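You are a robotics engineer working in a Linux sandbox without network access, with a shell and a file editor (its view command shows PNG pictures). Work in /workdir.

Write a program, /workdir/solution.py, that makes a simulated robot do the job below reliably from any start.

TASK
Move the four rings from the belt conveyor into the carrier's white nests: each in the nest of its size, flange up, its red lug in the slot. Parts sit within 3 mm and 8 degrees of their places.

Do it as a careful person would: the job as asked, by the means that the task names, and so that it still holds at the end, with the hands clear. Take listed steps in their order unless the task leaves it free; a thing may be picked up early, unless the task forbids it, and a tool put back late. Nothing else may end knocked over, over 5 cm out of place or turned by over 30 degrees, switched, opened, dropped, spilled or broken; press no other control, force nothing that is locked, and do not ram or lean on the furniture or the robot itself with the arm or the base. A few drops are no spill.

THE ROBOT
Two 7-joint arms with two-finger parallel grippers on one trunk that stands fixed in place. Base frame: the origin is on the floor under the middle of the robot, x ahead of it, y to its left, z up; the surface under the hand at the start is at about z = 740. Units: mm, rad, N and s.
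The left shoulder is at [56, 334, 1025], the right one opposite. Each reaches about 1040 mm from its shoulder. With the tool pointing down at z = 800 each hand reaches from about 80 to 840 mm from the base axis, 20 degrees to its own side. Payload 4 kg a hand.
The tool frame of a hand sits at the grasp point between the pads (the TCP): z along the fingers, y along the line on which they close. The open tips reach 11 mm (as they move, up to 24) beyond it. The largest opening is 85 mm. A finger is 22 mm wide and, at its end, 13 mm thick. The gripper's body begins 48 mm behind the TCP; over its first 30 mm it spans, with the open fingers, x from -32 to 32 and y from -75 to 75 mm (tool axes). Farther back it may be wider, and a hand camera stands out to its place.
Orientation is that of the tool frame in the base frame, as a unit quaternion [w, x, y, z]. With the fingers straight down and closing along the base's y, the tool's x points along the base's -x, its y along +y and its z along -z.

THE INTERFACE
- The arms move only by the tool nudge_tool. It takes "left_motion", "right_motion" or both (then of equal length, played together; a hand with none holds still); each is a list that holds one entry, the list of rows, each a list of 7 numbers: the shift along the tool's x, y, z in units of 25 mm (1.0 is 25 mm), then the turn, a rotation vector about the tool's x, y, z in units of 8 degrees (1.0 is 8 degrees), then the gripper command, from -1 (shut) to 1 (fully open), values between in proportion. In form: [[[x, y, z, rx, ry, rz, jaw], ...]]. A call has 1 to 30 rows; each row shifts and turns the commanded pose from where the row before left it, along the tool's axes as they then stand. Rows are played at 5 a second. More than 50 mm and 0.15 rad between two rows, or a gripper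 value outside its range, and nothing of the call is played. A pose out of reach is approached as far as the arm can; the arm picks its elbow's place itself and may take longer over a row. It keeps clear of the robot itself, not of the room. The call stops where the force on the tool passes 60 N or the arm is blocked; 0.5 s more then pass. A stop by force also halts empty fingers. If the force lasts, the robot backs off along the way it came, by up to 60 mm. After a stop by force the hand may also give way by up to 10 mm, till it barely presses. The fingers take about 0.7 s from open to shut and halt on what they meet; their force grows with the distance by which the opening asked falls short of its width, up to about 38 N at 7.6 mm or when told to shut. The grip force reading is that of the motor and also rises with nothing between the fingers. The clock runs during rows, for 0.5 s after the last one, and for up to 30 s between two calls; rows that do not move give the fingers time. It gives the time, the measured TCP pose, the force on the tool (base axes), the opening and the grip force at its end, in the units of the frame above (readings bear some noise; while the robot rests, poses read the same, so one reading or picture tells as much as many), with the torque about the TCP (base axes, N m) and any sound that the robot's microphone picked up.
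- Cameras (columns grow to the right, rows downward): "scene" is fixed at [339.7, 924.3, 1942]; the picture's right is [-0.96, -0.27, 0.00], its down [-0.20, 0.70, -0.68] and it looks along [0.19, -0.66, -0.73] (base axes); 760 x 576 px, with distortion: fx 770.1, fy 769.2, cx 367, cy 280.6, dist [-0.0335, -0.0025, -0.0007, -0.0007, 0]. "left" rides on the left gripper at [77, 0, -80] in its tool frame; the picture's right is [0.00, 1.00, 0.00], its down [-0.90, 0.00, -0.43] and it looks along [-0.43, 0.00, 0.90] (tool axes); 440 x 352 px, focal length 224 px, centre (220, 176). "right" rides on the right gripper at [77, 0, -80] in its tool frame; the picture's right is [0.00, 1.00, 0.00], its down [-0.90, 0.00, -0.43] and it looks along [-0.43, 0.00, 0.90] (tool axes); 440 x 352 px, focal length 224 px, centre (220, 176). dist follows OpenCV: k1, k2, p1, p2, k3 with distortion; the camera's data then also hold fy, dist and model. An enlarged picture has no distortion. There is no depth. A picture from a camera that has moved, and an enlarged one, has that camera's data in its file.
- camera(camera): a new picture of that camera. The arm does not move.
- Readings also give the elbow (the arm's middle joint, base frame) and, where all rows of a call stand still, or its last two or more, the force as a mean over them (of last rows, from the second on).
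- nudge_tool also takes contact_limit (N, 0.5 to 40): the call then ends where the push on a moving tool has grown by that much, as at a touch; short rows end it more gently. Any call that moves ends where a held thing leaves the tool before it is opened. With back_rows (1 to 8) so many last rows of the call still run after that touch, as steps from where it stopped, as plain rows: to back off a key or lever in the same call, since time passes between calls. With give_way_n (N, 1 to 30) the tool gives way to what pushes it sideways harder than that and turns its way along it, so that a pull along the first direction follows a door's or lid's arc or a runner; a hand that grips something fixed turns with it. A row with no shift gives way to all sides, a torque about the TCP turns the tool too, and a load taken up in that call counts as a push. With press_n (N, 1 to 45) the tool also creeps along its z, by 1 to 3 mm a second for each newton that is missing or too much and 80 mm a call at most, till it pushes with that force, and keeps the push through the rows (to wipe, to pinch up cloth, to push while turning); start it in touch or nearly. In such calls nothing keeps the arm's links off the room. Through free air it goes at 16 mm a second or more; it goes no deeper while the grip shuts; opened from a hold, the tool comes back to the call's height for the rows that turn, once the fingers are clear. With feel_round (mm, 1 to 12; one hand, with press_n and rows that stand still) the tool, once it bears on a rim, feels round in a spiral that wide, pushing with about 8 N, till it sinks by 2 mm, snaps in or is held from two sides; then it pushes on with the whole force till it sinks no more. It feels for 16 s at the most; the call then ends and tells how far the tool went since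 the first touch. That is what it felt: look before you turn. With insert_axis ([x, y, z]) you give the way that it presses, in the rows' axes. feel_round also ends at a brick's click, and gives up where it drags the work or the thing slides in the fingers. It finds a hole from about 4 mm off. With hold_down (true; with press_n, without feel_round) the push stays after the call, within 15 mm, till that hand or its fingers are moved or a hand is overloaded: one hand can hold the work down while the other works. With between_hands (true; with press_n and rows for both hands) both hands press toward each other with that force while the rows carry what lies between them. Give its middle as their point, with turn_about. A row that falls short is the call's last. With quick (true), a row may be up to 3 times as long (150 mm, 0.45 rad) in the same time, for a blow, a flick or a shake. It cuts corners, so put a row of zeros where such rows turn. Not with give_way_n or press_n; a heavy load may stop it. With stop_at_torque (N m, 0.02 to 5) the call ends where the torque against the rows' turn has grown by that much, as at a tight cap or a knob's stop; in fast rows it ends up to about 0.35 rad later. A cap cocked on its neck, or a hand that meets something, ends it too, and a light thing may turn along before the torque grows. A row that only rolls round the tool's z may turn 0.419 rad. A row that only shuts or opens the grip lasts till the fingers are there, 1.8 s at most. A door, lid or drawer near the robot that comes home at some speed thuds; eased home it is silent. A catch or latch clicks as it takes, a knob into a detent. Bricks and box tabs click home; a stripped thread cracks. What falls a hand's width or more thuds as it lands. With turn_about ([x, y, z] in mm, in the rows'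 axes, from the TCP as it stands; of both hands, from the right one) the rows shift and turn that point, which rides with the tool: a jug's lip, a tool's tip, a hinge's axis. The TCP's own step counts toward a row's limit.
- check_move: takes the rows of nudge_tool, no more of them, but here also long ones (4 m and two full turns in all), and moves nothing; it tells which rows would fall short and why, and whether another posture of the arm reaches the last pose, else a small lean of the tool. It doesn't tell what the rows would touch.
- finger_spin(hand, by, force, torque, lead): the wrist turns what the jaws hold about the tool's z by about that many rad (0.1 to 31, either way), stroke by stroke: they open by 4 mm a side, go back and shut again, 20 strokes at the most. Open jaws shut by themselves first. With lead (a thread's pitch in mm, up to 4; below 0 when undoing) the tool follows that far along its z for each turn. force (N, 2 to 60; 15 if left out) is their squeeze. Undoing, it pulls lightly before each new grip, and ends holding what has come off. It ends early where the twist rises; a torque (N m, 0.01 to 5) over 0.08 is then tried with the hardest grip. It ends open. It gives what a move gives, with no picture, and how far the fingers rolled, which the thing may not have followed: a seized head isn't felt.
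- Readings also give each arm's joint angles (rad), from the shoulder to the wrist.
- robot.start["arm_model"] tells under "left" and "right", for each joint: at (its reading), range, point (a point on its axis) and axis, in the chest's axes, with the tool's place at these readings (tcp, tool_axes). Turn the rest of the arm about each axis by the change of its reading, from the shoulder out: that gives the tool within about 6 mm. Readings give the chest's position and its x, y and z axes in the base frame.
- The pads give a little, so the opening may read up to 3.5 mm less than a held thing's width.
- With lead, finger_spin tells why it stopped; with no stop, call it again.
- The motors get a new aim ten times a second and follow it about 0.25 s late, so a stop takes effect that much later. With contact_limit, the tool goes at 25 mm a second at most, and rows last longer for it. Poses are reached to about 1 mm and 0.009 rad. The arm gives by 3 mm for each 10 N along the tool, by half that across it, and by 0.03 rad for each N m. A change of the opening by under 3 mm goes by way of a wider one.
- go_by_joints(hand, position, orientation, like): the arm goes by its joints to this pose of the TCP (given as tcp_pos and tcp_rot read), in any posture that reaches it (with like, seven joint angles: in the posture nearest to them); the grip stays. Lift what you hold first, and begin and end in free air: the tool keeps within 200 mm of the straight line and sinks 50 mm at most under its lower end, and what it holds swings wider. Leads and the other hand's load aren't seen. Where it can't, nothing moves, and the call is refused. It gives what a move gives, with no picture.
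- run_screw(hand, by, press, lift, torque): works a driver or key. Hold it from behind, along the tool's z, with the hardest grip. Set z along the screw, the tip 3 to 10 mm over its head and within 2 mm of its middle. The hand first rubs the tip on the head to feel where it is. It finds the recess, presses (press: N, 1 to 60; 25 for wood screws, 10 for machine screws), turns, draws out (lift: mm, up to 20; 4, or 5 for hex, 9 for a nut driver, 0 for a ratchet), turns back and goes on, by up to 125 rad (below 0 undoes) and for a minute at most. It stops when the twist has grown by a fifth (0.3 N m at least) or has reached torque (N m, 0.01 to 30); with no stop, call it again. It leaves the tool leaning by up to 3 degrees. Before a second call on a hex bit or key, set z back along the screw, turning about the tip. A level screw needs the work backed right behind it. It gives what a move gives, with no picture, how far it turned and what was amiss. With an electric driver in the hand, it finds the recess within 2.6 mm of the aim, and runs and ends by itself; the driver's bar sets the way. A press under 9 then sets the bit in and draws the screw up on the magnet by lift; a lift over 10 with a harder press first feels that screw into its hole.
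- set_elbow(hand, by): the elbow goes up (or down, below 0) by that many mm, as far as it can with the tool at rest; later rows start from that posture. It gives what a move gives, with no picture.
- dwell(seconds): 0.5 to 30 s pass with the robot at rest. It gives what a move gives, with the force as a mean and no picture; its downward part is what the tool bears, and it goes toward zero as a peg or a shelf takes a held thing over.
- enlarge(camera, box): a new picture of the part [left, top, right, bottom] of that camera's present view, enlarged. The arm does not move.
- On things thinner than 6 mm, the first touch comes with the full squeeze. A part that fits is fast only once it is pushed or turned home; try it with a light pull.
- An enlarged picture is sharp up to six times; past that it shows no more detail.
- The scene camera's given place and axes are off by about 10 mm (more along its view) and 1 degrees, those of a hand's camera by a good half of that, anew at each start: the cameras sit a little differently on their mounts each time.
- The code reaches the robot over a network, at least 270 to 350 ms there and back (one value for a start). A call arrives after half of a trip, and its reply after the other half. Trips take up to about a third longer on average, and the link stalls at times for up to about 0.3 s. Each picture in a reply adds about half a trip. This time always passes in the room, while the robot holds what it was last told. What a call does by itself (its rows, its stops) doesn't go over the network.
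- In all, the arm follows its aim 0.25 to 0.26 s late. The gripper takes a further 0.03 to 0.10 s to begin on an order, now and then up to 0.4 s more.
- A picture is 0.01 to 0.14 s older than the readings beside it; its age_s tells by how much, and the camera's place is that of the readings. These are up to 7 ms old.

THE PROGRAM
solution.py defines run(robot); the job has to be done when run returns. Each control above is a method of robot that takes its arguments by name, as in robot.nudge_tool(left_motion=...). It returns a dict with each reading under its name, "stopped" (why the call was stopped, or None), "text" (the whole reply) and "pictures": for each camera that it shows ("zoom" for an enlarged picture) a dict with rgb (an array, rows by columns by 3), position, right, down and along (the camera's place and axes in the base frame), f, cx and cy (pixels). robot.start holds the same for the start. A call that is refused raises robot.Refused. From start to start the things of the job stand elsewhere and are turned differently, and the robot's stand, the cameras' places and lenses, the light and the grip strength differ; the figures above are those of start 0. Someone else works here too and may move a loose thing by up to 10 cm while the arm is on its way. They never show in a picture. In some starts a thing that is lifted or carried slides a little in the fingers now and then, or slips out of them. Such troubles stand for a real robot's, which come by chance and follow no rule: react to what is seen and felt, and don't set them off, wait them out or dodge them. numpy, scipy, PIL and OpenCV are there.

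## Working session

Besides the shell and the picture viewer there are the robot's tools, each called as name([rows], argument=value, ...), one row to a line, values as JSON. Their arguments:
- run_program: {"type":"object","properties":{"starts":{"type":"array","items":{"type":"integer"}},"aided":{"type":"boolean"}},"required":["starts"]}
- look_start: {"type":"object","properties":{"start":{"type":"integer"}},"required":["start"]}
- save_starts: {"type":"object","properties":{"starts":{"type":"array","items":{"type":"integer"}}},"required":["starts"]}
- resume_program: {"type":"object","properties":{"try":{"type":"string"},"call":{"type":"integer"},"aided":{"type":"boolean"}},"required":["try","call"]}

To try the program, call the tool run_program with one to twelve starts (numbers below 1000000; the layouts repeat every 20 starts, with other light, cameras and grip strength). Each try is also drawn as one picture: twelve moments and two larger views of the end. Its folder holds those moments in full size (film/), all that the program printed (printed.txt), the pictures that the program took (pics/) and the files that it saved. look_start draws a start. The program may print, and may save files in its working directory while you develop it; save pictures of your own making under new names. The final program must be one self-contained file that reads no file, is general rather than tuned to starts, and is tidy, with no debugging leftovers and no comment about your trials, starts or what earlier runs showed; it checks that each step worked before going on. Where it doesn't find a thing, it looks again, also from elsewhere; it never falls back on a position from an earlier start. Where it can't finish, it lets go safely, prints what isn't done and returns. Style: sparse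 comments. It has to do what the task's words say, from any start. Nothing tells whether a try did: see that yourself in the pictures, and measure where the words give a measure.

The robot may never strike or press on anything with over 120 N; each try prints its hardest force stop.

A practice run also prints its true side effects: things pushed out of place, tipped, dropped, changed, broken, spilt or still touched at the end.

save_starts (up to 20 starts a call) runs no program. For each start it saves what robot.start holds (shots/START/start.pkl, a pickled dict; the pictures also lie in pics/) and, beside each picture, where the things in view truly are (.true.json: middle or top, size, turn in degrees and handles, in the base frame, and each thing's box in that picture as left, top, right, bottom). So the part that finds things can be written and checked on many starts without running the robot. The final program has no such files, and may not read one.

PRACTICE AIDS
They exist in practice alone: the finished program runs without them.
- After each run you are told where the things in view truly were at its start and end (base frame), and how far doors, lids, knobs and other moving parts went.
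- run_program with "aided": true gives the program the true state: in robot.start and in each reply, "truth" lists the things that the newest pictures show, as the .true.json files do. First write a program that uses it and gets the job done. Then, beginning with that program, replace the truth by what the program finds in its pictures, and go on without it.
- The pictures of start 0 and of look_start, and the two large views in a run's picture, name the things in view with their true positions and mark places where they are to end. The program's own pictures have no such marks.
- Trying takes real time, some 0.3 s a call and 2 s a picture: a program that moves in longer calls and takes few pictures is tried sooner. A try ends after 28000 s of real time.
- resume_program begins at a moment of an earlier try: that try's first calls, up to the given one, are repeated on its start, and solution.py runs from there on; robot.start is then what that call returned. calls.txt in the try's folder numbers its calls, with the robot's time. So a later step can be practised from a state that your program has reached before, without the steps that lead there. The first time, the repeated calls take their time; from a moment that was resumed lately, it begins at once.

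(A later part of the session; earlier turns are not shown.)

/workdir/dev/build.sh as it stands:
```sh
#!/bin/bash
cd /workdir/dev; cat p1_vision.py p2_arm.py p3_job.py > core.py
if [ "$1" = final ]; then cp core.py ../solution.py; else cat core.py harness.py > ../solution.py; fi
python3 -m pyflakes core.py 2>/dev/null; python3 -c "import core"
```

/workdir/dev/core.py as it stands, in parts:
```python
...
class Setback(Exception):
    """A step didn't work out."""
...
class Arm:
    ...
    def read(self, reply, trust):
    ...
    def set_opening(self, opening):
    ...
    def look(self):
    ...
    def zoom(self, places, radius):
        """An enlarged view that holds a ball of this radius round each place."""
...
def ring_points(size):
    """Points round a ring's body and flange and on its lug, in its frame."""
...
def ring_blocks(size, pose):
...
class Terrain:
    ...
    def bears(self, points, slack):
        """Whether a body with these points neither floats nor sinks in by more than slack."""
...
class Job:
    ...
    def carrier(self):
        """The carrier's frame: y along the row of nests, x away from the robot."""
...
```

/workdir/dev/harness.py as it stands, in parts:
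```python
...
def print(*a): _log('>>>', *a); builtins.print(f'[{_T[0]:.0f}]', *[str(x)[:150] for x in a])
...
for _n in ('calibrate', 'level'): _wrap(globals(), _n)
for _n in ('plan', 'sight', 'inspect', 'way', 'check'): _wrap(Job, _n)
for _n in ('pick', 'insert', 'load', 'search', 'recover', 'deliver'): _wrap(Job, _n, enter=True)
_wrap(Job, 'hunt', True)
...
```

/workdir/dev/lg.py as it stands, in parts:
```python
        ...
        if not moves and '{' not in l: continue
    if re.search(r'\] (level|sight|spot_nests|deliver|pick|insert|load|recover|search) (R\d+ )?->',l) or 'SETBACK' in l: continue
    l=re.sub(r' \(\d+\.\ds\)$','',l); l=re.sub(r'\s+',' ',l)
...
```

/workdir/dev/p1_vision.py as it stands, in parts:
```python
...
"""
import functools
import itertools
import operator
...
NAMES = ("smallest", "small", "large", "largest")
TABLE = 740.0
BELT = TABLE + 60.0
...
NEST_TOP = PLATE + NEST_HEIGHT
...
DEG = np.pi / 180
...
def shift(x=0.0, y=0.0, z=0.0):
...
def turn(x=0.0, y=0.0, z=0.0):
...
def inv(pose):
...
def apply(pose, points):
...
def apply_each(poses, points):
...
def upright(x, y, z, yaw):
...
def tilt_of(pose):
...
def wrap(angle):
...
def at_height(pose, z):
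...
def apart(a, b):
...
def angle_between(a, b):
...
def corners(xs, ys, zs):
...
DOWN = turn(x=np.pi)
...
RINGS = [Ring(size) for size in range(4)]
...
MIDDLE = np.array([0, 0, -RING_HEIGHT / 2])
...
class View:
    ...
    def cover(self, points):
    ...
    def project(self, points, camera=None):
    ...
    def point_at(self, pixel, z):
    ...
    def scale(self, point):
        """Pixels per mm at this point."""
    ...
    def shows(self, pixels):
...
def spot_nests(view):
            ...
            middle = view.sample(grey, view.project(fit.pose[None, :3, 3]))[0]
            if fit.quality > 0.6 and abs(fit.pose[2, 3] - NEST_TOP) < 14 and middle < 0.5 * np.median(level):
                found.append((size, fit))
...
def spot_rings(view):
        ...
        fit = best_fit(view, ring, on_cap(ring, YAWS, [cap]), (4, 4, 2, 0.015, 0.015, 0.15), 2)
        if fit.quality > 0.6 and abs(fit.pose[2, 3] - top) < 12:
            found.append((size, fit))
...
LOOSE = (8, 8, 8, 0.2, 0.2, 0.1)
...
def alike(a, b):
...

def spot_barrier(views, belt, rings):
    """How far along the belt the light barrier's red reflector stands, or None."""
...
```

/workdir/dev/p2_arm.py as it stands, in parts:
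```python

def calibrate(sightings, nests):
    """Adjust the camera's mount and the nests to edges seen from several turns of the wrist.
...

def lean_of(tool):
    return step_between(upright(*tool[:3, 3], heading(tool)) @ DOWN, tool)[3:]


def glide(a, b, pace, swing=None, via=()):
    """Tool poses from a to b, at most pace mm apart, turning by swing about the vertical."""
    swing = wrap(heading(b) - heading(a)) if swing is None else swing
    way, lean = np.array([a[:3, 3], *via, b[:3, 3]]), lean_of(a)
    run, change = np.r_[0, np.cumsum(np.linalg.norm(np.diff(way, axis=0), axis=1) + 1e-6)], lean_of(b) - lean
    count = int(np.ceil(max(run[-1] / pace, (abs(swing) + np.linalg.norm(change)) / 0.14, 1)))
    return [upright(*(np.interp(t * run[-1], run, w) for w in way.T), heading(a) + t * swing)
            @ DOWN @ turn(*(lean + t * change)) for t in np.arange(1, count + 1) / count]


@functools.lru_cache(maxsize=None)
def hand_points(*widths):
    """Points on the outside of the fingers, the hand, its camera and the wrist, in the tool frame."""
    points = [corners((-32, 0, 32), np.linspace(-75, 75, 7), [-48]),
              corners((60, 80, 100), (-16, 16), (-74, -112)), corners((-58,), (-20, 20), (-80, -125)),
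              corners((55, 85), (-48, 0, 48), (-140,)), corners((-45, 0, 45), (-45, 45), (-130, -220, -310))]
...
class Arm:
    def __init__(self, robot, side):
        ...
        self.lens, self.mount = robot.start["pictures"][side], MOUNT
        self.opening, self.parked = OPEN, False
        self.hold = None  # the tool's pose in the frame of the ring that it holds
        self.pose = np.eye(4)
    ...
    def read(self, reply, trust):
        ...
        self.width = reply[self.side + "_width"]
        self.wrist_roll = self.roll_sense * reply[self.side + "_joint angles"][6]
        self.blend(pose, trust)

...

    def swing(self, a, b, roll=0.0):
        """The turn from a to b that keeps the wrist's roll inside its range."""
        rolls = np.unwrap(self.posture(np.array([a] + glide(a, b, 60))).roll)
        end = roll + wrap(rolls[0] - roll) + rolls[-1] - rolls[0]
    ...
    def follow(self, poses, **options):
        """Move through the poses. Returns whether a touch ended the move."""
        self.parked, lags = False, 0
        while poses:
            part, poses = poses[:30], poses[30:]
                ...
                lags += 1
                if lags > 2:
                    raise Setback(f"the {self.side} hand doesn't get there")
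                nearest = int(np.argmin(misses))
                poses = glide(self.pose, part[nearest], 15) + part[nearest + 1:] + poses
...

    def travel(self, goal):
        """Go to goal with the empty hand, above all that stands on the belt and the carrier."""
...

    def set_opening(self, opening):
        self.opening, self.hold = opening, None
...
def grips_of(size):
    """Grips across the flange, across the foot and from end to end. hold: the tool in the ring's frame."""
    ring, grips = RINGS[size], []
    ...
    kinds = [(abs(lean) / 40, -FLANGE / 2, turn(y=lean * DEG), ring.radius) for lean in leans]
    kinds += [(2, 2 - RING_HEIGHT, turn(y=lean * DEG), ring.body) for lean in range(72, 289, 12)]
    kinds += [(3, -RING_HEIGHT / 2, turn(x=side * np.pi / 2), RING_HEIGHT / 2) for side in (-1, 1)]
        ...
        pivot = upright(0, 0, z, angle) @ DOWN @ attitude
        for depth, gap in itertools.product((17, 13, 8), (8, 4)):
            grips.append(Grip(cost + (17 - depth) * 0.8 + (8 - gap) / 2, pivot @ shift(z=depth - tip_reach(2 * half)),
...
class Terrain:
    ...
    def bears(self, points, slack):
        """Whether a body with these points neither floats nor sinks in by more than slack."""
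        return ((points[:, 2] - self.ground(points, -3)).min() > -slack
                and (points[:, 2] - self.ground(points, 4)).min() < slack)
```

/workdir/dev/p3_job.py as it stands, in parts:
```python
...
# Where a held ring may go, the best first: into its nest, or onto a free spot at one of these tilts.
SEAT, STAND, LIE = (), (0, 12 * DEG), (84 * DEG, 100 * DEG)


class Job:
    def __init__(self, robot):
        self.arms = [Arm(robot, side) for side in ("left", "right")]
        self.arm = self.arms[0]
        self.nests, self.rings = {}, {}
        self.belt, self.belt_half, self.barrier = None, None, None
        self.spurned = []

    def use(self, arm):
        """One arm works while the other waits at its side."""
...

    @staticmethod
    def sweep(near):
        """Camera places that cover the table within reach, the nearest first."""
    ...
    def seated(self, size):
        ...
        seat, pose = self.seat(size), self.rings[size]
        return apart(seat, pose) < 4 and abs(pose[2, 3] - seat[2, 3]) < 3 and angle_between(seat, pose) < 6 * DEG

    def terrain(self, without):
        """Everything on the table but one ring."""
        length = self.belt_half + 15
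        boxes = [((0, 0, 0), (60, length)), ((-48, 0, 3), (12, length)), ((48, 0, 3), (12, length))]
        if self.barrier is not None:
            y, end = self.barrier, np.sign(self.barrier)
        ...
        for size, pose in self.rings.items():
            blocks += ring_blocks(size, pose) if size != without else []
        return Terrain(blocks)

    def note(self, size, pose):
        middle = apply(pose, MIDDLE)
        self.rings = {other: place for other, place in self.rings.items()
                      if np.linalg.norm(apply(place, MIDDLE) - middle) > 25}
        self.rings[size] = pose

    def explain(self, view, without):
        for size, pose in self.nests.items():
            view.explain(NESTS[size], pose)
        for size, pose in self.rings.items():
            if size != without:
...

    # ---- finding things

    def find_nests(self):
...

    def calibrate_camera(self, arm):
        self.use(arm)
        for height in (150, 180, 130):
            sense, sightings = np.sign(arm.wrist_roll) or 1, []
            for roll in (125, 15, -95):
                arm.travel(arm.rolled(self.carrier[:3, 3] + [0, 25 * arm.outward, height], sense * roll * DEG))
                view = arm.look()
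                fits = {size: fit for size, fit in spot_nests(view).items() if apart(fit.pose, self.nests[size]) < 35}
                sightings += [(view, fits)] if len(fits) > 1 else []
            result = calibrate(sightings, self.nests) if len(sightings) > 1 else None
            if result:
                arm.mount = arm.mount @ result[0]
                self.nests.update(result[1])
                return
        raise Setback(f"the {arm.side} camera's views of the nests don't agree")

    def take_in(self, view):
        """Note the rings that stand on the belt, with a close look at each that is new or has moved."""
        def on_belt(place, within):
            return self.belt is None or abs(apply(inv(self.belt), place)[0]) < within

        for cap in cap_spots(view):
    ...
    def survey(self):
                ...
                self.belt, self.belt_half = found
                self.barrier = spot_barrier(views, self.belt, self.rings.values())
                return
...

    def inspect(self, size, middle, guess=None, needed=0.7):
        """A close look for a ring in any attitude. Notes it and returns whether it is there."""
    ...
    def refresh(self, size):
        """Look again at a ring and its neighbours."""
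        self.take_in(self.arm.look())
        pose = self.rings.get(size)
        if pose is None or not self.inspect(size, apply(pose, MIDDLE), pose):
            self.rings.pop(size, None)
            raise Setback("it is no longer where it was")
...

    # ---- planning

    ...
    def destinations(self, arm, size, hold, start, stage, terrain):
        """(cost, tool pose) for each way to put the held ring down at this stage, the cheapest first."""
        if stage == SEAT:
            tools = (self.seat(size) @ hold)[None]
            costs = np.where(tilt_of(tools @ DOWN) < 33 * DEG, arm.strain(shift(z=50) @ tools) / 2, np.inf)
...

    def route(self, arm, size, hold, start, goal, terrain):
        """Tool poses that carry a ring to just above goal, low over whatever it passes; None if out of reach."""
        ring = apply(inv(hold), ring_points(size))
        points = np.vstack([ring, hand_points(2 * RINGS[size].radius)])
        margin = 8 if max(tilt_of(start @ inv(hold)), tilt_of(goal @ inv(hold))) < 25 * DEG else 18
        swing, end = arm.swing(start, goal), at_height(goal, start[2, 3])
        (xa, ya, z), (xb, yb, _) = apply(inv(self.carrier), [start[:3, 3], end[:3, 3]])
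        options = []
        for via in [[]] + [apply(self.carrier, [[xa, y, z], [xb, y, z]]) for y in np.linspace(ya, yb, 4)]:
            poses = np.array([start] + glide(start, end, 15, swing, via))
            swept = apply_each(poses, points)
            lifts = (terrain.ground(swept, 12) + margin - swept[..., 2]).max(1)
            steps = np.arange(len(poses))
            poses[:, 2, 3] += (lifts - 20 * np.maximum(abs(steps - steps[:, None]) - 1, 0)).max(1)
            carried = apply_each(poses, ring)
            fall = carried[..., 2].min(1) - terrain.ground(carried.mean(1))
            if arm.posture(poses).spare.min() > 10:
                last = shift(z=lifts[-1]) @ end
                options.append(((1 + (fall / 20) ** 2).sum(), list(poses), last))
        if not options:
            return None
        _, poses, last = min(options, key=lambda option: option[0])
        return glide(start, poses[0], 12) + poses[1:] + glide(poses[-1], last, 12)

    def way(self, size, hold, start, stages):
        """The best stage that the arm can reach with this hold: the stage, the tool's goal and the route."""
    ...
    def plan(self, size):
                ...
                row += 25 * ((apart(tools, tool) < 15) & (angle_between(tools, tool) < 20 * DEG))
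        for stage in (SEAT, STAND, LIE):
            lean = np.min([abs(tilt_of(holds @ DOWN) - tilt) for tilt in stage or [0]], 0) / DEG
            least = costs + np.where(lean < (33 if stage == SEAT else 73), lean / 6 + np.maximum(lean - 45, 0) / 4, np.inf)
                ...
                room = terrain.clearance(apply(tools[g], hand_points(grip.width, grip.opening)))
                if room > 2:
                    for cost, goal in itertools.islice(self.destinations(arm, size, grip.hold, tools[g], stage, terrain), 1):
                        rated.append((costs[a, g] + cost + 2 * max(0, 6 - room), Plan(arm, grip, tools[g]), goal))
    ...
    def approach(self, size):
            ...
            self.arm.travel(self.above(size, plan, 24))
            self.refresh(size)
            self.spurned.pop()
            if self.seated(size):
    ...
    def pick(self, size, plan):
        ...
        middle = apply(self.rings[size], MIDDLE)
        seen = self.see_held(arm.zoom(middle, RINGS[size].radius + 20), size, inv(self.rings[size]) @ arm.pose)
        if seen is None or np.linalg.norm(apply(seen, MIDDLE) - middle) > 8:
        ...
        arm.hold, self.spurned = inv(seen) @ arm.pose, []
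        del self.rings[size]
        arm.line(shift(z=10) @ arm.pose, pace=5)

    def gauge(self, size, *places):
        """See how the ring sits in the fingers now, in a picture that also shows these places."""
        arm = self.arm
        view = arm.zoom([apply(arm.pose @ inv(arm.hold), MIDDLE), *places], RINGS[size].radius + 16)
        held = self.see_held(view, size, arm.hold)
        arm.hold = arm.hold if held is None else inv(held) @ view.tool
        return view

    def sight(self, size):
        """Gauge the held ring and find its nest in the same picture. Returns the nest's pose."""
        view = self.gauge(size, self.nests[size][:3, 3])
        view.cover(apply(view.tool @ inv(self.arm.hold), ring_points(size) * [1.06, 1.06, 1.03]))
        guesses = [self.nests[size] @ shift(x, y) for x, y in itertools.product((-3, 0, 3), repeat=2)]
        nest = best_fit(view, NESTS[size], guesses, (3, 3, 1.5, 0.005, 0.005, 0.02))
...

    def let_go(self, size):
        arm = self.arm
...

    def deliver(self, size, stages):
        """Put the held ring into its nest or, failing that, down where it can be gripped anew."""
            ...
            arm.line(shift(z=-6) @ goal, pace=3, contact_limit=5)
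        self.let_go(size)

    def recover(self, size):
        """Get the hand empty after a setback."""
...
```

```bash
cd /workdir/dev && grep -l "doesn't get there" ../runs/011_*/log.txt; for r in $(grep -l "doesn't get there" ../runs/011_*/log.txt); do echo $r; grep -n "doesn't get there" $r | head -3; done; r=$(grep -l "doesn't get there" ../runs/011_*/log.txt | head -1); n=$(grep -n "doesn't get there" $r | head -1 | cut -d: -f1); sed -n "$((n-32)),$((n+6))p" $r | grep -v zoom | cut -c1-230
```

```text
../runs/011_start11/log.txt
../runs/011_start5/log.txt
../runs/011_start6/log.txt
../runs/011_start8/log.txt
../runs/011_start9/log.txt
../runs/011_start11/log.txt
244:[274] search SETBACK the right hand doesn't get there
245:>>> large ring: the right hand doesn't get there
272:[318] search SETBACK the right hand doesn't get there
../runs/011_start5/log.txt
878:>>> small ring: the left hand doesn't get there
../runs/011_start6/log.txt
588:>>> large ring: the right hand doesn't get there
595:>>> large ring: the right hand doesn't get there
602:>>> large ring: the right hand doesn't get there
../runs/011_start8/log.txt
427:[431] search SETBACK the left hand doesn't get there
428:>>> large ring: the left hand doesn't get there
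438:>>> largest ring: the left hand doesn't get there
../runs/011_start9/log.txt
441:[409] search SETBACK the left hand doesn't get there
442:>>> small ring: the left hand doesn't get there
   #117 r 13r [284.9, -603.6, 982.5] F [0.0, -0.3, 0.0] w 85.1 q [-0.8  0.2  0.1  1.9 -0.   1.1  0.5]  
   #118 l 15r [615.5, 151.1, 922.4] F [-0.9, -0.5, -0.6] w 85.1 q [ 0.6  0.6  0.3  1.6 -0.1  0.7 -0.3]  
[236] locate R51 -> None (0.7s)
[236] inspect -> False (0.7s)
[236] locate R52 -> q0.59(619.9,89.7,780.2 yaw 142.7 tilt 100.0)c[603.2  89.7 783.2] (0.7s)
[236] inspect -> False (0.7s)
[236] locate R53 -> q0.59(552.3,81.0,797.2 yaw -159.1 tilt 82.8)c[552.1  97.9 795.1] (0.7s)
[236] inspect -> False (0.7s)
[236] locate R54 -> q0.84(407.8,79.4,772.5 yaw 150.4 tilt 50.5)c[420.9  79.5 761.6] (0.7s)
[236] level -> (407.8,79.4,772.5 yaw 150.4 tilt 50.5) (0.0s)
[236] inspect -> True (0.7s)
[236] hunt R55 -> None (4.3s)
[236] search -> None (15.3s)
[236] plan -> right cost 1.6 w50.0 o66 hold(-0.3,-0.2,1.8 yaw 30.0 tilt 174.0) tool(406.6,79.4,773.9 yaw -179.6 tilt 135.5) (0.1s)
   #124 l 15r [293.2, 609.9, 983.5] F [-0.6, -0.4, 0.9] w 85.1 q [-0.3  0.2  0.7  1.9 -0.2  1.1  0.7]  
   #125 r 29r [407.3, 75.9, 826.5] F [0.6, -1.0, 0.1] w 65.8 q [ 0.8  0.9 -0.8  1.9 -1.5 -1.3 -2.5]  
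[256] locate R56 -> q0.45(426.3,74.1,781.0 yaw -65.5 tilt 22.5)c[419.8  74.2 765.3] (0.7s)
[256] inspect -> False (0.7s)
>>> large ring: it is no longer where it was
[256] recover... ['2']
[256] recover -> None (0.0s)
[256] search... ['2', '[406.67  77.7  828.24]', '0.70']
   #128 r 30r [359.6, -180.2, 917.5] F [-0.2, -0.5, 0.2] w 65.8 q [-0.1  0.8 -0.9  1.6  0.4  1.5 -0.6]  
   #129 r 30r [309.0, -469.6, 962.9] F [-0.4, 0.9, 1.0] w 65.8 q [-1.3  1.4 -2.4  2.1  1.   2.   3.1]  
   #130 r 14r [308.8, -469.9, 962.7] F [0.5, 0.3, 0.3] w 65.8 q [-1.3  1.4 -2.4  2.1  1.   2.   3.1]  {'right hand out of reach, approached as far as the arm can': 'row 1 (row 1: joint 6, 7 at its end (1 is at the shoulder); short
   #131 r 14r [309.2, -467.3, 963.0] F [-0.4, -0.2, -0.4] w 65.8 q [-1.3  1.4 -2.4  2.1  1.   2.   3.1]  {'right hand out of reach, approached as far as the arm can': 'row 1 (row 1: joint 6, 7 at its end (1 is at the shoulder); sh
   #132 r 14r [307.6, -468.1, 963.7] F [0.5, 0.4, -0.3] w 65.8 q [-1.3  1.4 -2.4  2.1  1.   2.   3.1]  {'right hand out of reach, approached as far as the arm can': 'row 1 (row 1: joint 6, 7 at its end (1 is at the shoulder); shor
[274] search SETBACK the right hand doesn't get there
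>>> large ring: the right hand doesn't get there
[274] recover... ['2']
[274] recover -> None (0.0s)
[274] search... ['2', '[406.67  77.7  828.24]', '0.58']
   #133 r 30r [287.7, -587.2, 983.2] F [0.2, 0.0, 0.0] w 65.8 q [-1.8  0.6 -1.5  1.9  0.6  1.3  0.3]  
   #134 r 4r [287.0, -604.7, 984.9] F [-0.4, 0.6, -0.2] w 65.8 q [-1.8  0.5 -1.3  1.8  0.5  1.2 -0. ]  
```

```bash
cd /workdir/dev && python3 - <<'E'
import json
txt=open('../runs/002_start4/printed.txt').read().split('\n')[1]
m=json.loads(txt)
for s in m:
    print(s, {k:v for k,v in m[s].items() if k in('at','range')})
E
grep -h "left the tool" ../runs/011_*/log.txt | cut -c1-200
```

```text
left {'at': [-0.33249, 0.42935, -0.73915, 1.61321, 0.30369, 1.21737, 2.67402], 'range': [[-3.05433, 3.05433], [-2.19911, 2.19911], [-3.05433, 3.05433], [0.03491, 2.53073], [-3.05433, 3.05433], [-2.04204, 2.04204], [-3.05433, 3.05433]]}
right {'at': [-0.36792, 0.31765, -1.01142, 1.51617, 0.26965, 1.4556, 2.48954], 'range': [[-3.05433, 3.05433], [-2.19911, 2.19911], [-3.05433, 3.05433], [0.03491, 2.53073], [-3.05433, 3.05433], [-2.04204, 2.04204], [-3.05433, 3.05433]]}
   #320 r 19r [452.5, 6.9, 826.7] F [0.2, -0.8, -0.1] w 0.0 q [1.3 0.9 0.5 1.4 0.1 1.  1.2]  {'stopped': 'stopped in row 19 (right hand): the held thing left the tool; the commanded pose is now the me
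   #41 r 22r [454.7, 96.0, 865.3] F [1.7, -1.6, -0.1] w 0.3 q [ 0.7  0.8 -0.2  1.2  0.2  1.1 -0.9]  {'stopped': 'stopped in row 5 (right hand): the held thing left the tool; the commanded pose is now 
   #110 l 13r [454.4, 100.5, 811.5] F [-0.5, 0.1, 0.8] w 0.0 q [ 0.5  0.6 -0.   1.8  0.   0.7 -1.4]  {'stopped': 'stopped in row 13 (left hand): the held thing left the tool; the commanded pose is now
   #96 l 30r [610.7, 200.0, 841.5] F [0.3, 0.4, -0.3] w 0.0 q [-0.1  0.8 -0.3  1.5 -0.1  0.8  1.4]  {'stopped': 'stopped in row 27 (left hand): the held thing left the tool; the commanded pose is now 
   #116 l 20r [635.5, 161.4, 852.5] F [0.1, -1.0, 1.8] w 0.0 q [ 0.6  0.7  0.3  1.6 -0.2  0.5 -0.3]  {'stopped': 'stopped in row 7 (left hand): the held thing left the tool; the commanded pose is now 
   #134 l 10r [720.0, 178.2, 860.3] F [0.3, 0.3, 0.0] w 0.0 q [ 0.9  1.3  1.   1.  -0.1  1.1 -1.5]  {'stopped': 'stopped in row 10 (left hand): the held thing left the tool; the commanded pose is now 
```

```bash
cd /workdir/dev && cat > t_spot.py <<'E'
import glob,os,time
from rv import *
np.set_printoptions(precision=1,suppress=True)
for d in sorted(glob.glob('/workdir/runs/011_*'))+['/workdir/runs/010_start0']:
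    run=os.path.basename(d); on=[];orr=[]
    for i,(name,t,args,r,truth) in enumerate(rec(run)):
        if t>70: break
        if name=='spot_nests':
            n=spot_nests(mkview(args[0])); on.append(f"{len(r)}:"+','.join(f"{n[k].quality*100:.0f}" for k in sorted(n)))
        if name=='spot_rings':
            n=spot_rings(mkview(args[0])); orr.append(f"{''.join(map(str,sorted(r)))}:"+','.join(f"{k}={n[k].quality*100:.0f}" for k in sorted(n)))
    print(run,' '.join(on)); print('    ',' '.join(orr))
E
python3 t_spot.py
cat > t_bar.py <<'E'
import glob,os,time
from rv import *
np.set_printoptions(precision=1,suppress=True)
for d in sorted(glob.glob('/workdir/runs/011_*'))+['/workdir/runs/010_start0']:
    run=os.path.basename(d)
    for i,(name,t,args,r,truth) in enumerate(rec(run)):
        if name=='spot_belt': carrier=args[1]
        if name=='spot_barrier':
            belt=args[1]; print(run,'belt rel',apply(inv(carrier),belt[:3,3]),r)
            for v in map(mkview,args[0]):
                o=[]
                for pixel,area in v.red_spots:
                    p=v.point_at(pixel,BELT+16); c=apply(inv(carrier),p)
                    if abs(c[0]-160)<70 and abs(c[1])<450: o.append(f"({c[0]:.0f},{c[1]:.0f}) a{area/v.scale(p)**2:.0f}")
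                print('    eye',apply(inv(carrier),v.eye),' '.join(o))
E
python3 t_bar.py
```

```text
011_start1 2:83,72 2:62,71 1: 3:79,67 3:73,85,90 4:75,86,87,82 3:80,76,88 4:70,78,74,73 3:85,70,72 3:68,75,80
     0:0=82 03:0=65,3=85 1:1=82 2:2=74 :
011_start11 4:69,73,66,70 3:69,78 4:77,90,85,84 3:74,82,85 3:77,82,83 4:72,75,79,75 4:72,70,76 3:76,78,80 4:76,70,67 4:71,78,78,78 3:85,76,72
     3:3=81 1:1=76 02:0=75,2=68 2:
011_start13 3:75,88,86 4:67,95,83,80 4:81,91,90,89 1:77 2:79,85 4:85,89,87,85 2:72,82 2:84,82 4:77,63,83,76 3:86,89,76 4:74,86,73,80
     3:3=84 1:1=78 2:2=79 0:0=83
011_start5 4:70,75,66 3:72,71,63 4:69,95,72,81 2:68,67 2:73,76 3:60,65,74 3:60,63 2:65,77
     23:2=84,3=64 1:1=86 0:0=72 0:0=64
011_start6 4:62,64,85,66 0: 4:74,87,79,86 2:71,84 4:73,81 4:67,73,77 3:83,77,63 3:68,75,82
     3:3=80 1:1=74 0:0=74 0:0=74 2:2=75
011_start8 4:81,70,75 4:74,65,85,74 4:79,87,73,84 3:73,85 4:73,85,87 4:79,82,87 4:78,85,84,81 3:72,85,86 4:83,84,91,86 3:84,78,82 3:75,76,84
     3:3=73 1:1=76 2:2=81 0:0=68 0:0=67
011_start9 3:70,90,81 3:72,87,73 4:81,90,85,83 3:76,88,86 4:73,60,84,89 4:72,83,70,78 4:72,81,84,78 4:74,75,81,85 4:74,77,76,74 3:80,74,76 3:67,77,64
     3:3=80 2:2=86 1:1=84 0:0=80
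010_start0 0: 4:67,68,78 3:75,90,86 3:70,88,71 3:81,87 4:74,87,84,78 2:68,79 3:86,83,80 4:77,81,89,84 2:74,83 2:79,83
     2:2=78 3:3=85 1:1=89 0:0=82 :
011_start1 belt rel [162.5   8.2  48. ] -359.13814379472115
    eye [ 95.5 113.3 308.3] (173,-26) a60 (169,61) a68
    eye [ 97.8 334.3 306.8] (171,342) a50
    eye [ 102.  -110.7  312.1] (175,-10) a60 (170,76) a80 (167,-166) a61 (115,-338) a103
    eye [ 102.8 -330.9  309.9] (168,-149) a75 (116,-351) a166
011_start11 belt rel [163.5   8.2  48. ] -358.0974214111796
    eye [ 99.4 105.6 312.2] (180,14) a55 (159,170) a63
    eye [ 97.  327.  313.5] (161,155) a55
    eye [  97.5 -114.7  306.6] (191,-325) a88 (180,30) a88 (180,-209) a61 (115,-340) a133
    eye [  96.2 -334.5  306.8] (192,-309) a82 (182,-193) a87 (117,-350) a184
011_start13 belt rel [162.5   8.2  48. ] -353.3627854894825
    eye [ 96.1 112.1 304.8] (160,107) a61 (147,211) a50 (133,-81) a84
    eye [ 93.4 332.6 304.9] (148,194) a76
    eye [ 102.2 -117.9  312.7] (160,121) a5 (138,-162) a64 (131,-63) a57 (114,-345) a214
    eye [ 102.8 -337.6  311.4] (138,-145) a67 (115,-350) a157
011_start5 belt rel [163.6   6.1  48. ] -357.9996968127988
    eye [104.6 103.5 301.2] (189,-63) a70 (151,157) a66 (140,38) a61
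    eye [109.3 325.4 301.5] (148,135) a33
    eye [ 103.9 -105.4  312.1] (188,-45) a66 (138,54) a45 (130,-195) a65 (113,-339) a121
    eye [ 105.2 -326.2  313.8] (130,-182) a52 (113,-351) a168
011_start6 belt rel [162.5   9.3  48. ] None
    eye [ 92.3 111.6 310.9] (193,-53) a71 (181,225) a55
    eye [ 91.4 331.2 310.9] (183,210) a63
    eye [  97.3 -105.4  307.6] (190,-37) a79 (150,-225) a77 (113,-335) a62
    eye [  98.6 -325.6  308.9] (148,-210) a49 (142,-328) a64 (112,-351) a186
011_start8 belt rel [163.4   8.9  48. ] None
    eye [ 91.6 115.4 304.4] (183,215) a80 (180,-25) a62
    eye [ 88.5 334.8 304.9] (184,198) a65
    eye [  99.4 -104.1  314.2] (198,-106) a61 (180,-9) a63 (132,-334) a80 (115,-338) a118
    eye [  98.2 -322.7  313.5] (199,-92) a42 (134,-319) a68 (118,-351) a183
011_start9 belt rel [163.4   9.6  48. ] -350.2882192546556
    eye [108.6 111.2 311.8] (191,120) a69 (175,-91) a58 (127,302) a79
    eye [106.  330.8 312.5] (190,104) a62 (127,285) a64
    eye [ 102.1 -111.9  313.2] (205,-191) a52 (176,-77) a71 (116,-341) a184
    eye [ 101.5 -331.6  312.3] (209,-176) a66 (120,-350) a181
010_start0 belt rel [162.5  12.5  48. ] -362.75939552660304
    eye [ 94.8 104.2 310. ] (175,213) a75 (176,-128) a4 (161,106) a59
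    eye [ 94.2 324.3 313.9] (179,346) a59 (174,197) a60 (160,92) a81
    eye [ 102.4 -111.3  306.7] (174,-115) a50 (159,123) a14 (114,-338) a98
    eye [ 102.  -331.1  306.4] (176,-100) a28 (115,-350) a159
```

```bash
cd /workdir/dev && python3 - <<'E'
import re
def sub(s, a, b):
    assert s.count(a) == 1, (s.count(a), a)
    return s.replace(a, b)
s = open('p1_vision.py').read()
s = sub(s, "if fit.quality > 0.6 and abs(fit.pose[2, 3] - NEST_TOP) < 14", "if fit.quality > 0.5 and abs(fit.pose[2, 3] - NEST_TOP) < 14")
s = sub(s, "if fit.quality > 0.6 and abs(fit.pose[2, 3] - top) < 12", "if fit.quality > 0.55 and abs(fit.pose[2, 3] - top) < 12")
s = s[:s.index("def spot_barrier")] + '''def spot_barrier(views, belt):
    """How far along the belt the light barrier's red reflector stands, or None. It is larger than a ring's cap."""
    found = [(np.inf, None)]
    for view in views:
        for pixel, area in view.red_spots:
            place = view.point_at(pixel, BELT + 16)
            x, y, _ = apply(inv(belt), place)
            if abs(abs(x) - 46) < 14 and area / view.scale(place) ** 2 > 115:
                found.append((np.linalg.norm(place - view.eye), y))
    return min(found, key=lambda item: item[0])[1]
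'''
open('p1_vision.py', 'w').write(s)

s = open('p2_arm.py').read()
s = sub(s, '''def calibrate(sightings, nests):''', '''def consensus(poses):
    """The pose that most of the others agree with."""
    return min(poses, key=lambda a: sum(min(apart(a, b) / 20 + angle_between(a, b) / 0.2, 2) for b in poses))


def calibrate(sightings, nests):''')
a, b = s.index("def lean_of"), s.index("@functools.lru_cache(maxsize=None)\ndef hand_points")
s = s[:a] + '''def lean_of(tool):
    return Rotation.from_matrix((tool @ DOWN @ turn(z=-heading(tool)))[:3, :3]).as_rotvec()


def glide(a, b, pace, swing=None, via=(), loaded=True):
    """Tool poses from a to b, at most pace mm apart, turning by swing about the vertical.

    A loaded tool's lean swings along, which keeps the load level.
    """
    swing = wrap(heading(b) - heading(a)) if swing is None else swing
    way, lean, along = np.array([a[:3, 3], *via, b[:3, 3]]), lean_of(a), swing * loaded
    run = np.r_[0, np.cumsum(np.linalg.norm(np.diff(way, axis=0), axis=1) + 1e-6)]
    change = apply(turn(z=-along), lean_of(b)) - lean
    count = int(np.ceil(max(run[-1] / pace, (abs(swing) + np.linalg.norm(change)) / 0.14, 1)))
    return [upright(*(np.interp(t * run[-1], run, w) for w in way.T), t * along) @ turn(*(lean + t * change))
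            @ turn(z=heading(a) + t * (swing - along)) @ DOWN for t in np.arange(1, count + 1) / count]


''' + s[b:]
s = sub(s, '''        self.opening, self.parked = OPEN, False
''', '''        self.rest = self.rolled(self.shoulder + [230, 270 * self.outward, -40], -0.5 * self.outward)
        self.opening, self.tangled = OPEN, False
''')
s = sub(s, '''        self.wrist_roll = self.roll_sense * reply[self.side + "_joint angles"][6]
''', '''        self.joints = reply[self.side + "_joint angles"]
        self.wrist_roll = self.roll_sense * self.joints[6]
''')
s = sub(s, '''    def swing(self, a, b, roll=0.0):
        """The turn from a to b that keeps the wrist's roll inside its range."""
        rolls = np.unwrap(self.posture(np.array([a] + glide(a, b, 60))).roll)''', '''    def swing(self, a, b, roll=0.0):
        """The turn from a to b that keeps the wrist's roll inside its range."""
        rolls = np.unwrap(self.posture(np.array([a] + glide(a, b, 60, loaded=False))).roll)''')
s = sub(s, "        self.parked, lags = False, 0\n", "        lags = 0\n")
s = sub(s, '''                if lags > 2:
                    raise''', '''                if lags > 2:
                    self.tangled = True
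                    raise''')
a, b = s.index("    def travel(self, goal):"), s.index("    def set_opening")
s = s[:a] + '''    def untangle(self):
        """Bring the joints back to their usual posture, high over the table."""
        with contextlib.suppress(Setback):
            self.line(at_height(self.pose, max(self.pose[2, 3], HEADROOM + 130)), pace=25)
        self.tangled = False
        orientation = np.roll(Rotation.from_matrix(self.rest[:3, :3]).as_quat(), 1)
        usual = self.robot.start["arm_model"][self.side]["at"]
        with contextlib.suppress(self.robot.Refused):
            self.read(self.robot.go_by_joints(hand=self.side, position=self.rest[:3, 3].tolist(),
                                              orientation=orientation.tolist(), like=[*usual[:6], 0]), trust=1)

    def travel(self, goal):
        """Go to goal with the empty hand, above all that stands on the belt and the carrier."""
        if self.tangled or self.joints[5] < 0 or max(abs(self.joints[2]), abs(self.joints[4])) > 2.4:
            self.untangle()
        cruise = HEADROOM - min((hand_points(30.0) @ pose[2, :3]).min() for pose in (self.pose, goal))
        start, end = (at_height(pose, max(pose[2, 3], cruise)) for pose in (self.pose, goal))
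        poses = glide(self.pose, start, 25) if self.pose[2, 3] < cruise - 3 else []
        poses += glide(start, end, 40, self.swing(start, end, self.wrist_roll), loaded=False)
        self.follow(poses + (glide(end, goal, 20) if goal[2, 3] < cruise - 1 else []))

    def park(self):
        if apart(self.pose, self.rest) > 20:
            self.travel(self.rest)

''' + s[b:]
s = sub(s, '"""Grips across the flange, across the foot and from end to end. hold: the tool in the ring\'s frame."""',
        '"""Grips across the flange, the body or the foot, and from end to end. hold: the tool in the ring\'s frame."""')
s = sub(s, '''    kinds += [(2, 2 - RING''', '''    kinds += [(3, -20, turn(y=side * lean * DEG), ring.body) for lean in range(66, 115, 12) for side in (-1, 1)]
    kinds += [(2, 2 - RING''')
s = sub(s, "itertools.product((17, 13, 8), (8, 4))", "itertools.product((17, 13, 8, 4), (8, 4))")
s = sub(s, "self.ground(points, -3)).min() > -slack", "self.ground(points, -0.7 * slack)).min() > -slack")
open('p2_arm.py', 'w').write(s)
s = open('p1_vision.py').read()
s = sub(s, "import functools\n", "import contextlib\nimport functools\n")
open('p1_vision.py', 'w').write(s)
E
grep -o "robot.start\[[^]]*\]" ../runs/002_start4/printed.txt | head; head -c 1500 ../runs/002_start4/printed.txt
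```

```text
dict_keys(['stopped', 'text', 'time', 'left_tcp_pos', 'left_tcp_rot', 'left_contact_force', 'left_moment', 'left_width', 'left_gripper_force', 'left_joint angles', 'left_elbow', 'right_tcp_pos', 'right_tcp_rot', 'right_contact_force', 'right_moment', 'right_width', 'right_gripper_force', 'right_joint angles', 'right_elbow', 'chest position', 'chest axes', 'truth', 'pictures', 'arm_model'])
{"left": {"at": [-0.33249, 0.42935, -0.73915, 1.61321, 0.30369, 1.21737, 2.67402], "range": [[-3.05433, 3.05433], [-2.19911, 2.19911], [-3.05433, 3.05433], [0.03491, 2.53073], [-3.05433, 3.05433], [-2.04204, 2.04204], [-3.05433, 3.05433]], "point": [[60.0, 330.0, -128.4], [58.2, 335.1, 0.0], [139.0, 369.7, 191.3], [219.6, 392.5, 384.3], [392.0, 298.7, 314.0], [480.7, 253.7, 277.4], [480.6, 253.6, 109.9]], "axis": [[0.0, 0.0, -1.0], [-0.3263, 0.9453, 0.0], [0.3935, 0.1359, 0.9092], [0.3378, 0.8985, -0.2805], [0.8375, -0.4229, -0.346], [0.4508, 0.8926, 0.0002], [0.0002, 0.0001, -1.0]], "slides": [false, false, false, false, false, false, false], "tcp": [480.6, 253.6, -32.1], "tool_axes": [[-1.0, 0.0001, -0.0002], [0.0001, 1.0, 0.0001], [0.0002, 0.0001, -1.0]]}, "right": {"at": [-0.36792, 0.31765, -1.01142, 1.51617, 0.26965, 1.4556, 2.48954], "range": [[-3.05433, 3.05433], [-2.19911, 2.19911], [-3.05433, 3.05433], [0.03491, 2.53073], [-3.05433, 3.05433], [-2.04204, 2.04204], [-3.05433, 3.05433]], "point": [[60.0, -330.0, -128.4], [58.1, -335.0, 0.0], [117.1, -364.6, 199.9], [174.8, -383.2, 401
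```

```bash
cd /workdir/dev && python3 - <<'E'
def sub(s, a, b):
    assert s.count(a) == 1, (s.count(a), a)
    return s.replace(a, b)
def cut(s, a, b, new):
    i = s.index(a); j = s.index(b, i) if b else len(s)
    return s[:i] + new + s[j:]
s = open('p3_job.py').read()
s = sub(s, '''SEAT, STAND, LIE = (), (0, 12 * DEG), (84 * DEG, 100 * DEG)
''', '''SEAT, STAND, LIE = (), (0, 12 * DEG), (84 * DEG, 100 * DEG)
CLEAR, LIKELY = 0.74, 0.55  # the quality of a fit that stands alone, and of one that bears out an earlier one
TRIES = 20
''')
s = sub(s, '''        self.arms = [Arm(robot, side) for side in ("left", "right")]
        self.arm = self.arms[0]
        self.nests, self.rings = {}, {}
''', '''        self.troubles = Setback, robot.Refused
        self.arms = [Arm(robot, side) for side in ("left", "right")]
        self.arm = self.arms[0]
        self.nests, self.rings, self.last_seen = {}, {}, {}
''')
s = sub(s, '''        self.spurned = []

    def use''', '''        self.spurned, self.tries = [], [0] * 4
        self.chance = np.random.default_rng(0)

    def use''')
s = sub(s, '''    @staticmethod
    def sweep''', '''    def look_near(self, place, height):
        """Look down at place from the carrier's side of the conveyor, never twice from the same spot."""
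        x, y, _ = apply(inv(self.belt), place) + self.chance.uniform(-15, 15, 3)
        return self.look_down(apply(self.belt, [np.clip(x - 20, -220, -95), y, 0]), height)

    @staticmethod
    def sweep''')
s = sub(s, "return apart(seat, pose) < 4 and abs(pose[2, 3] - seat[2, 3]) < 3 and angle_between(seat, pose) < 6 * DEG",
        "return apart(seat, pose) < 5.5 and abs(pose[2, 3] - seat[2, 3]) < 5 and angle_between(seat, pose) < 7 * DEG")
s = sub(s, '''    def terrain(self, without):
        """Everything on the table but one ring."""
        length = self.belt_half + 15
        boxes = [((0, 0, 0), (60, length)), ((-48, 0, 3), (12, length)), ((48, 0, 3), (12, length))]
''', '''    def blocked(self, size):
        return self.terrain(size).ground(self.nests[size][:3, 3], RINGS[size].radius + 4) > NEST_TOP + 1

    def terrain(self, without, rings=True):
        """Everything on the table but one ring, or but all rings."""
        length = self.belt_half + 15
        boxes = [((0, 0, 0), (60, length)), ((-49, 0, 3), (13, length)), ((49, 0, 3), (13, length))]
''')
s = sub(s, "blocks += ring_blocks(size, pose) if size != without else []", "blocks += ring_blocks(size, pose) if rings and size != without else []")
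s = cut(s, "    def note(self", "    def explain", '''    def note(self, size, pose):
        for other, place in list(self.rings.items()):
            if np.linalg.norm(apply(place, MIDDLE) - apply(pose, MIDDLE)) < 25:
                self.forget(other)
        self.rings[size] = pose

    def forget(self, size):
        self.last_seen[size] = self.rings.pop(size)[:3, 3]

''')
s = sub(s, '''    # ---- finding things
''', '''    def close_up(self, size, middle, *places):
        """An enlarged view of a ring at middle, and of these places. The conveyor may hide part of the ring."""
        view = self.explain(self.arm.zoom([middle, *places], RINGS[size].radius + 20), size)
        x, y, z = apply(inv(self.belt), middle)
        if x < -62 and z < -15:
            view.cover(apply(self.belt, corners((-62, -10), (y - 60, y + 60), [3])))
        return view

    # ---- finding things
''')
s = cut(s, "    def calibrate_camera", "    def take_in", '''    def calibrate_camera(self, arm):
        self.use(arm)
        for height in (150, 180, 130, 165):
            sense, sightings = np.sign(arm.wrist_roll) or 1, []
            for roll in (125, 15, -95):
                arm.travel(arm.rolled(self.carrier[:3, 3] + [0, 25 * arm.outward, height], sense * roll * DEG))
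                view = arm.look()
                sightings.append((view, spot_nests(view)))
            nests = {size: consensus([pose] + [fits[size].pose for _, fits in sightings if size in fits])
                     for size, pose in self.nests.items()}
            sightings = [(view, {size: fit for size, fit in fits.items() if apart(fit.pose, nests[size]) < 35
                                 and angle_between(fit.pose, nests[size]) < 12 * DEG}) for view, fits in sightings]
            sightings = [(view, fits) for view, fits in sightings if len(fits) > 1]
            result = calibrate(sightings, nests) if len(sightings) > 1 else None
            if result:
                arm.mount = arm.mount @ result[0]
                self.nests.update(result[1])
                return
        raise Setback(f"the {arm.side} camera's views of the nests don't agree")

''')
s = sub(s, "spot_barrier(views, self.belt, self.rings.values())", "spot_barrier(views, self.belt)")
s = cut(s, "    def inspect(self", "    # ---- planning", '''    def examine(self, size, middle, guess=None):
        """The best Fit, in a close-up, of a ring that rests near middle in any attitude; or None."""
        view = self.close_up(size, middle)
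        terrain, slack = self.terrain(size), 4 + np.linalg.norm(middle - view.eye) / 40
        fit = locate(view, size, middle, lambda pose: terrain.bears(apply(pose, ring_points(size)[:-4]), slack), guess)
        return fit and fit._replace(pose=level(view, size, fit.pose))

    def confirm(self, size, guess):
        """Note a ring that is at or near guess, or else forget it. Returns whether it is there."""
        fit = self.examine(size, apply(guess, MIDDLE), guess)
        if fit and fit.quality > (LIKELY if alike(fit.pose, guess) else CLEAR):
            self.note(size, fit.pose)
        elif size in self.rings:
            self.forget(size)
        return size in self.rings

    def hunt(self, view, size, near):
        """The best Fit of a ring in any attitude among the likeliest places in a wide picture, or None."""
        terrain = self.terrain(size)
        spots = apply(self.belt, corners(np.arange(-320, 110, 60), np.arange(-600, 601, 60), [0]))
        spots = np.vstack([spots] + [pose[:3, 3] for pose in self.rings.values()])
        spots[:, 2] = terrain.ground(spots) + 21
        spots = spots[view.shows(view.project(spots)) & (np.linalg.norm(spots - view.eye, axis=1) < 400)]
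        self.explain(view, size)
        found = [(merit, apply(pose, MIDDLE)) for spot in spots for merit, pose in scan(view, size, spot, 33)]
        found.sort(key=lambda item: np.linalg.norm(item[1][:2] - near[:2]) / 4000 - item[0])
        fits, tried = [], []
        for merit, middle in found:
            if merit > 0.2 and len(tried) < 5 and all(np.linalg.norm(middle - other) > 20 for other in tried):
                tried.append(middle)
                fits += filter(None, [self.examine(size, middle)])
                if fits and fits[-1].quality > CLEAR:
                    return fits[-1]
        return max(fits, key=merit_of, default=None)

    def search(self, size):
        """Look for a ring where it was last seen, then all over the table."""
        near = self.last_seen.get(size, self.belt[:3, 3])
        views = itertools.chain((self.look_near(near, BELT + 200) for _ in range(2)),
                                (self.look_down(place + self.chance.uniform(-25, 25, 2), BELT + 220)
                                 for place in self.sweep(near)))
        for count, view in enumerate(views):
            self.take_in(view)
            for other, pose in list(self.rings.items()):
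                if count == 0 and other != size and np.linalg.norm(pose[:2, 3] - near[:2]) < 150:
                    self.confirm(other, pose)
            fit = None if size in self.rings else self.hunt(view, size, near)
            if fit and fit.quality > CLEAR:
                self.note(size, fit.pose)
            elif fit and fit.quality > LIKELY - 0.05:
                self.look_near(fit.pose[:3, 3], BELT + 160)
                self.confirm(size, fit.pose)
            if size in self.rings:
                return
        self.tries[size] += TRIES // 3
        raise Setback("it isn't to be seen")

    @staticmethod
    def see_held(view, size, hold):
        """The pose of a ring between the fingers, where it may have slid or pivoted; None if unclear."""
        def between(pose):
            middle = apply(inv(view.tool) @ pose, MIDDLE)
            skew = (inv(view.tool) @ pose)[1, 2] - inv(hold)[1, 2]
            return abs(middle[1]) < 11 and np.linalg.norm(middle) < 50 and abs(skew) < 0.45

        fit = fit_ring(view, RINGS[size], view.tool @ inv(hold))
        if fit.quality < 0.8:
            moved = [view.tool @ shift(x, 0, z) @ turn(y=angle * DEG) @ inv(hold)
                     for x in (-6, 0, 6) for z in range(0, 21, 4) for angle in range(-90, 91, 10)]
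            fit = max(fit, best_fit(view, RINGS[size], moved, LOOSE, 12), key=merit_of)
        fit = locate(view, size, apply(fit.pose, MIDDLE), between, fit.pose)
        return fit.pose if fit and fit.quality > LIKELY else None

''')
s = sub(s, '''        if stage == SEAT:
            tools = (self.seat''', '''        if stage == SEAT and self.blocked(size):
            return
        if stage == SEAT:
            tools = (self.seat''')
s = cut(s, "    def route(self", "    def way(self", '''    def route(self, arm, size, hold, start, goal, terrain):
        """Tool poses that carry a ring to just above goal, low and round other rings; None if out of reach."""
        ring, floors = apply(inv(hold), ring_points(size)), self.terrain(size, rings=False)
        points = np.vstack([ring, hand_points(2 * RINGS[size].radius)])
        margin = 18 if max(tilt_of(start @ inv(hold)), tilt_of(goal @ inv(hold))) < 25 * DEG else 24
        swing, end = arm.swing(start, goal), at_height(goal, start[2, 3])
        (xa, ya, z), (xb, yb, _) = apply(inv(self.carrier), [start[:3, 3], end[:3, 3]])
        options = []
        for via in [[]] + [apply(self.carrier, [[xa, y, z], [xb, y, z]]) for y in np.linspace(ya, yb, 5)]:
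            poses = np.array([start] + glide(start, end, 15, swing, via))
            swept = apply_each(poses, points)
            lifts = (terrain.ground(swept, 10) + margin - swept[..., 2]).max(1)
            steps = np.arange(len(poses))
            poses[:, 2, 3] += (lifts - 20 * np.maximum(abs(steps - steps[:, None]) - 1, 0)).max(1)
            carried, posture = apply_each(poses, ring), arm.posture(poses)
            fall = carried[..., 2].min(1) - floors.ground(carried.mean(1))
            over_rings = terrain.ground(carried).max(1) > floors.ground(carried).max(1)
            if posture.spare.min() > 10 and posture.bend.min() > 8 * DEG and abs(posture.twist).max() < 130 * DEG:
                options.append(((1 + (fall / 25) ** 2 + 6 * over_rings).sum(), list(poses), shift(z=lifts[-1]) @ end))
        if not options:
            return None
        _, poses, last = min(options, key=lambda option: option[0])
        return glide(start, poses[0], 12) + poses[1:] + glide(poses[-1], last, 12)

''')
s = sub(s, '''        for stage in (SEAT, STAND, LIE):
            lean = np.min''', '''        for needed, stage in itertools.product((2, 0.2), (SEAT, STAND, LIE)):
            lean = np.min''')
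s = sub(s, "                if room > 2:\n", "                if room > needed:\n")
s = sub(s, "            self.refresh(size)\n", '''            self.take_in(self.arm.look())
            if size not in self.rings or not self.confirm(size, self.rings[size]):
                raise Setback("it is no longer where it was")
''')
s = sub(s, "self.see_held(arm.zoom(middle, RINGS[size].radius + 20), size,", "self.see_held(self.close_up(size, middle), size,")
s = sub(s, '''        del self.rings[size]
        arm.line(shift(z=10) @ arm.pose, pace=5)
''', '''        self.forget(size)
        arm.line(shift(z=16) @ arm.pose, pace=6)
''')
s = cut(s, "    def gauge(self", "    def sight(self", '''    def gauge(self, size, *places):
        """See how the ring sits in the fingers now, in a picture that also shows these places."""
        arm = self.arm
        for _ in range(2):
            view = self.close_up(size, apply(arm.pose @ inv(arm.hold), MIDDLE), *places)
            held = self.see_held(view, size, arm.hold)
            if held is not None:
                arm.hold = inv(held) @ view.tool
                return view
            arm.line(shift(z=15) @ arm.pose, pace=6)
        raise Setback("it can't be made out between the fingers")

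''')
s = cut(s, "    def let_go(self", "    def deliver(self", '''    def let_go(self):
        arm = self.arm
        arm.set_opening(max(arm.width + 14, 30))
        arm.line(shift(z=50) @ arm.pose, pace=12)

''')
s = cut(s, "        self.let_go(size)\n\n    def recover", None, '''        pose = arm.pose @ inv(arm.hold)
        self.last_seen[size] = pose[:3, 3]
        self.let_go()
        if not self.confirm(size, pose):
            raise Setback("it isn't where it was put down")

    def shed(self, size):
        """Lower whatever is left between the shut fingers till it touches, and let go."""
        arm = self.arm
        arm.hold, self.last_seen[size] = None, arm.pose[:3, 3]
        arm.follow([arm.pose] * 2)
        if arm.width > 2:
            arm.line(at_height(arm.pose, TABLE + 20), pace=4, contact_limit=5)
        self.let_go()

    @contextlib.contextmanager
    def attempt(self, subject):
        try:
            yield
        except self.troubles as trouble:
            print(f"{subject}: {trouble}")

    def advance(self, size):
        """Take a ring one step toward its nest. The hand is empty afterwards, however that went."""
        subject = f"{NAMES[size]} ring"
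        self.tries[size] += 1
        with self.attempt(subject):
            if size not in self.rings:
                self.search(size)
            plan = None if self.seated(size) else self.approach(size)
            if plan:
                self.pick(size, plan)
                self.deliver(size, (SEAT, STAND, LIE))
        if self.arm.hold is not None:
            with self.attempt(subject):
                self.deliver(size, (STAND, LIE))
        for _ in range(2):
            if self.arm.opening == 0:
                with self.attempt(subject):
                    self.shed(size)

    def check(self):
        """A last look at the loaded nests, two at a time."""
        sizes = sorted(self.nests, key=lambda size: self.nests[size][1, 3])
        for pair in (sizes[:2], sizes[2:]):
            self.look_down(np.mean([self.nests[size][:3, 3] for size in pair], 0) - [25, 0, 0], BELT + 170)
            for size in filter(self.seated, pair):
                self.confirm(size, self.seat(size))

    def waiting(self):
        return [size for size in range(4) if not self.seated(size) and self.tries[size] < TRIES]

    def work(self):
        with self.attempt("stopped"):
            self.survey()
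            while self.waiting():
                self.advance(min(self.waiting(), key=lambda size: (self.tries[size] // 7, self.blocked(size), size)))
                if not self.waiting():
                    with self.attempt("last look"):
                        self.check()
        for arm in self.arms:
            with self.attempt("parking"):
                arm.park()
        left = [NAMES[size] for size in range(4) if not self.seated(size)]
        print(f"Not in their nests: {', '.join(left)}." if left else "All four rings are in their nests.")


def run(robot):
    Job(robot).work()
''')
open('p3_job.py', 'w').write(s)
h = open('harness.py').read()
h = sub(h, "('plan', 'sight', 'inspect', 'way', 'check')", "('plan', 'sight', 'confirm', 'way', 'check')")
h = sub(h, "('pick', 'insert', 'load', 'search', 'recover', 'deliver')", "('pick', 'insert', 'advance', 'search', 'shed', 'deliver')")
open('harness.py', 'w').write(h)
l = open('lg.py').read()
l = sub(l, "load|recover|search", "advance|shed|search")
open('lg.py', 'w').write(l)
E
./build.sh && python3 t_plan.py
```

```text
Traceback (most recent call last):
  File "/workdir/dev/t_plan.py", line 20, in <module>
    j=mk(s);o=[];t0=time.time()
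  File "/workdir/dev/t_plan.py", line 13, in mk
    j=Job(r); c=T['nest carrier']['centre']
  File "/workdir/dev/core.py", line 942, in __init__
    self.troubles = Setback, robot.Refused
                             ^^^^^^^^^^^^^
AttributeError: 'R' object has no attribute 'Refused'
```

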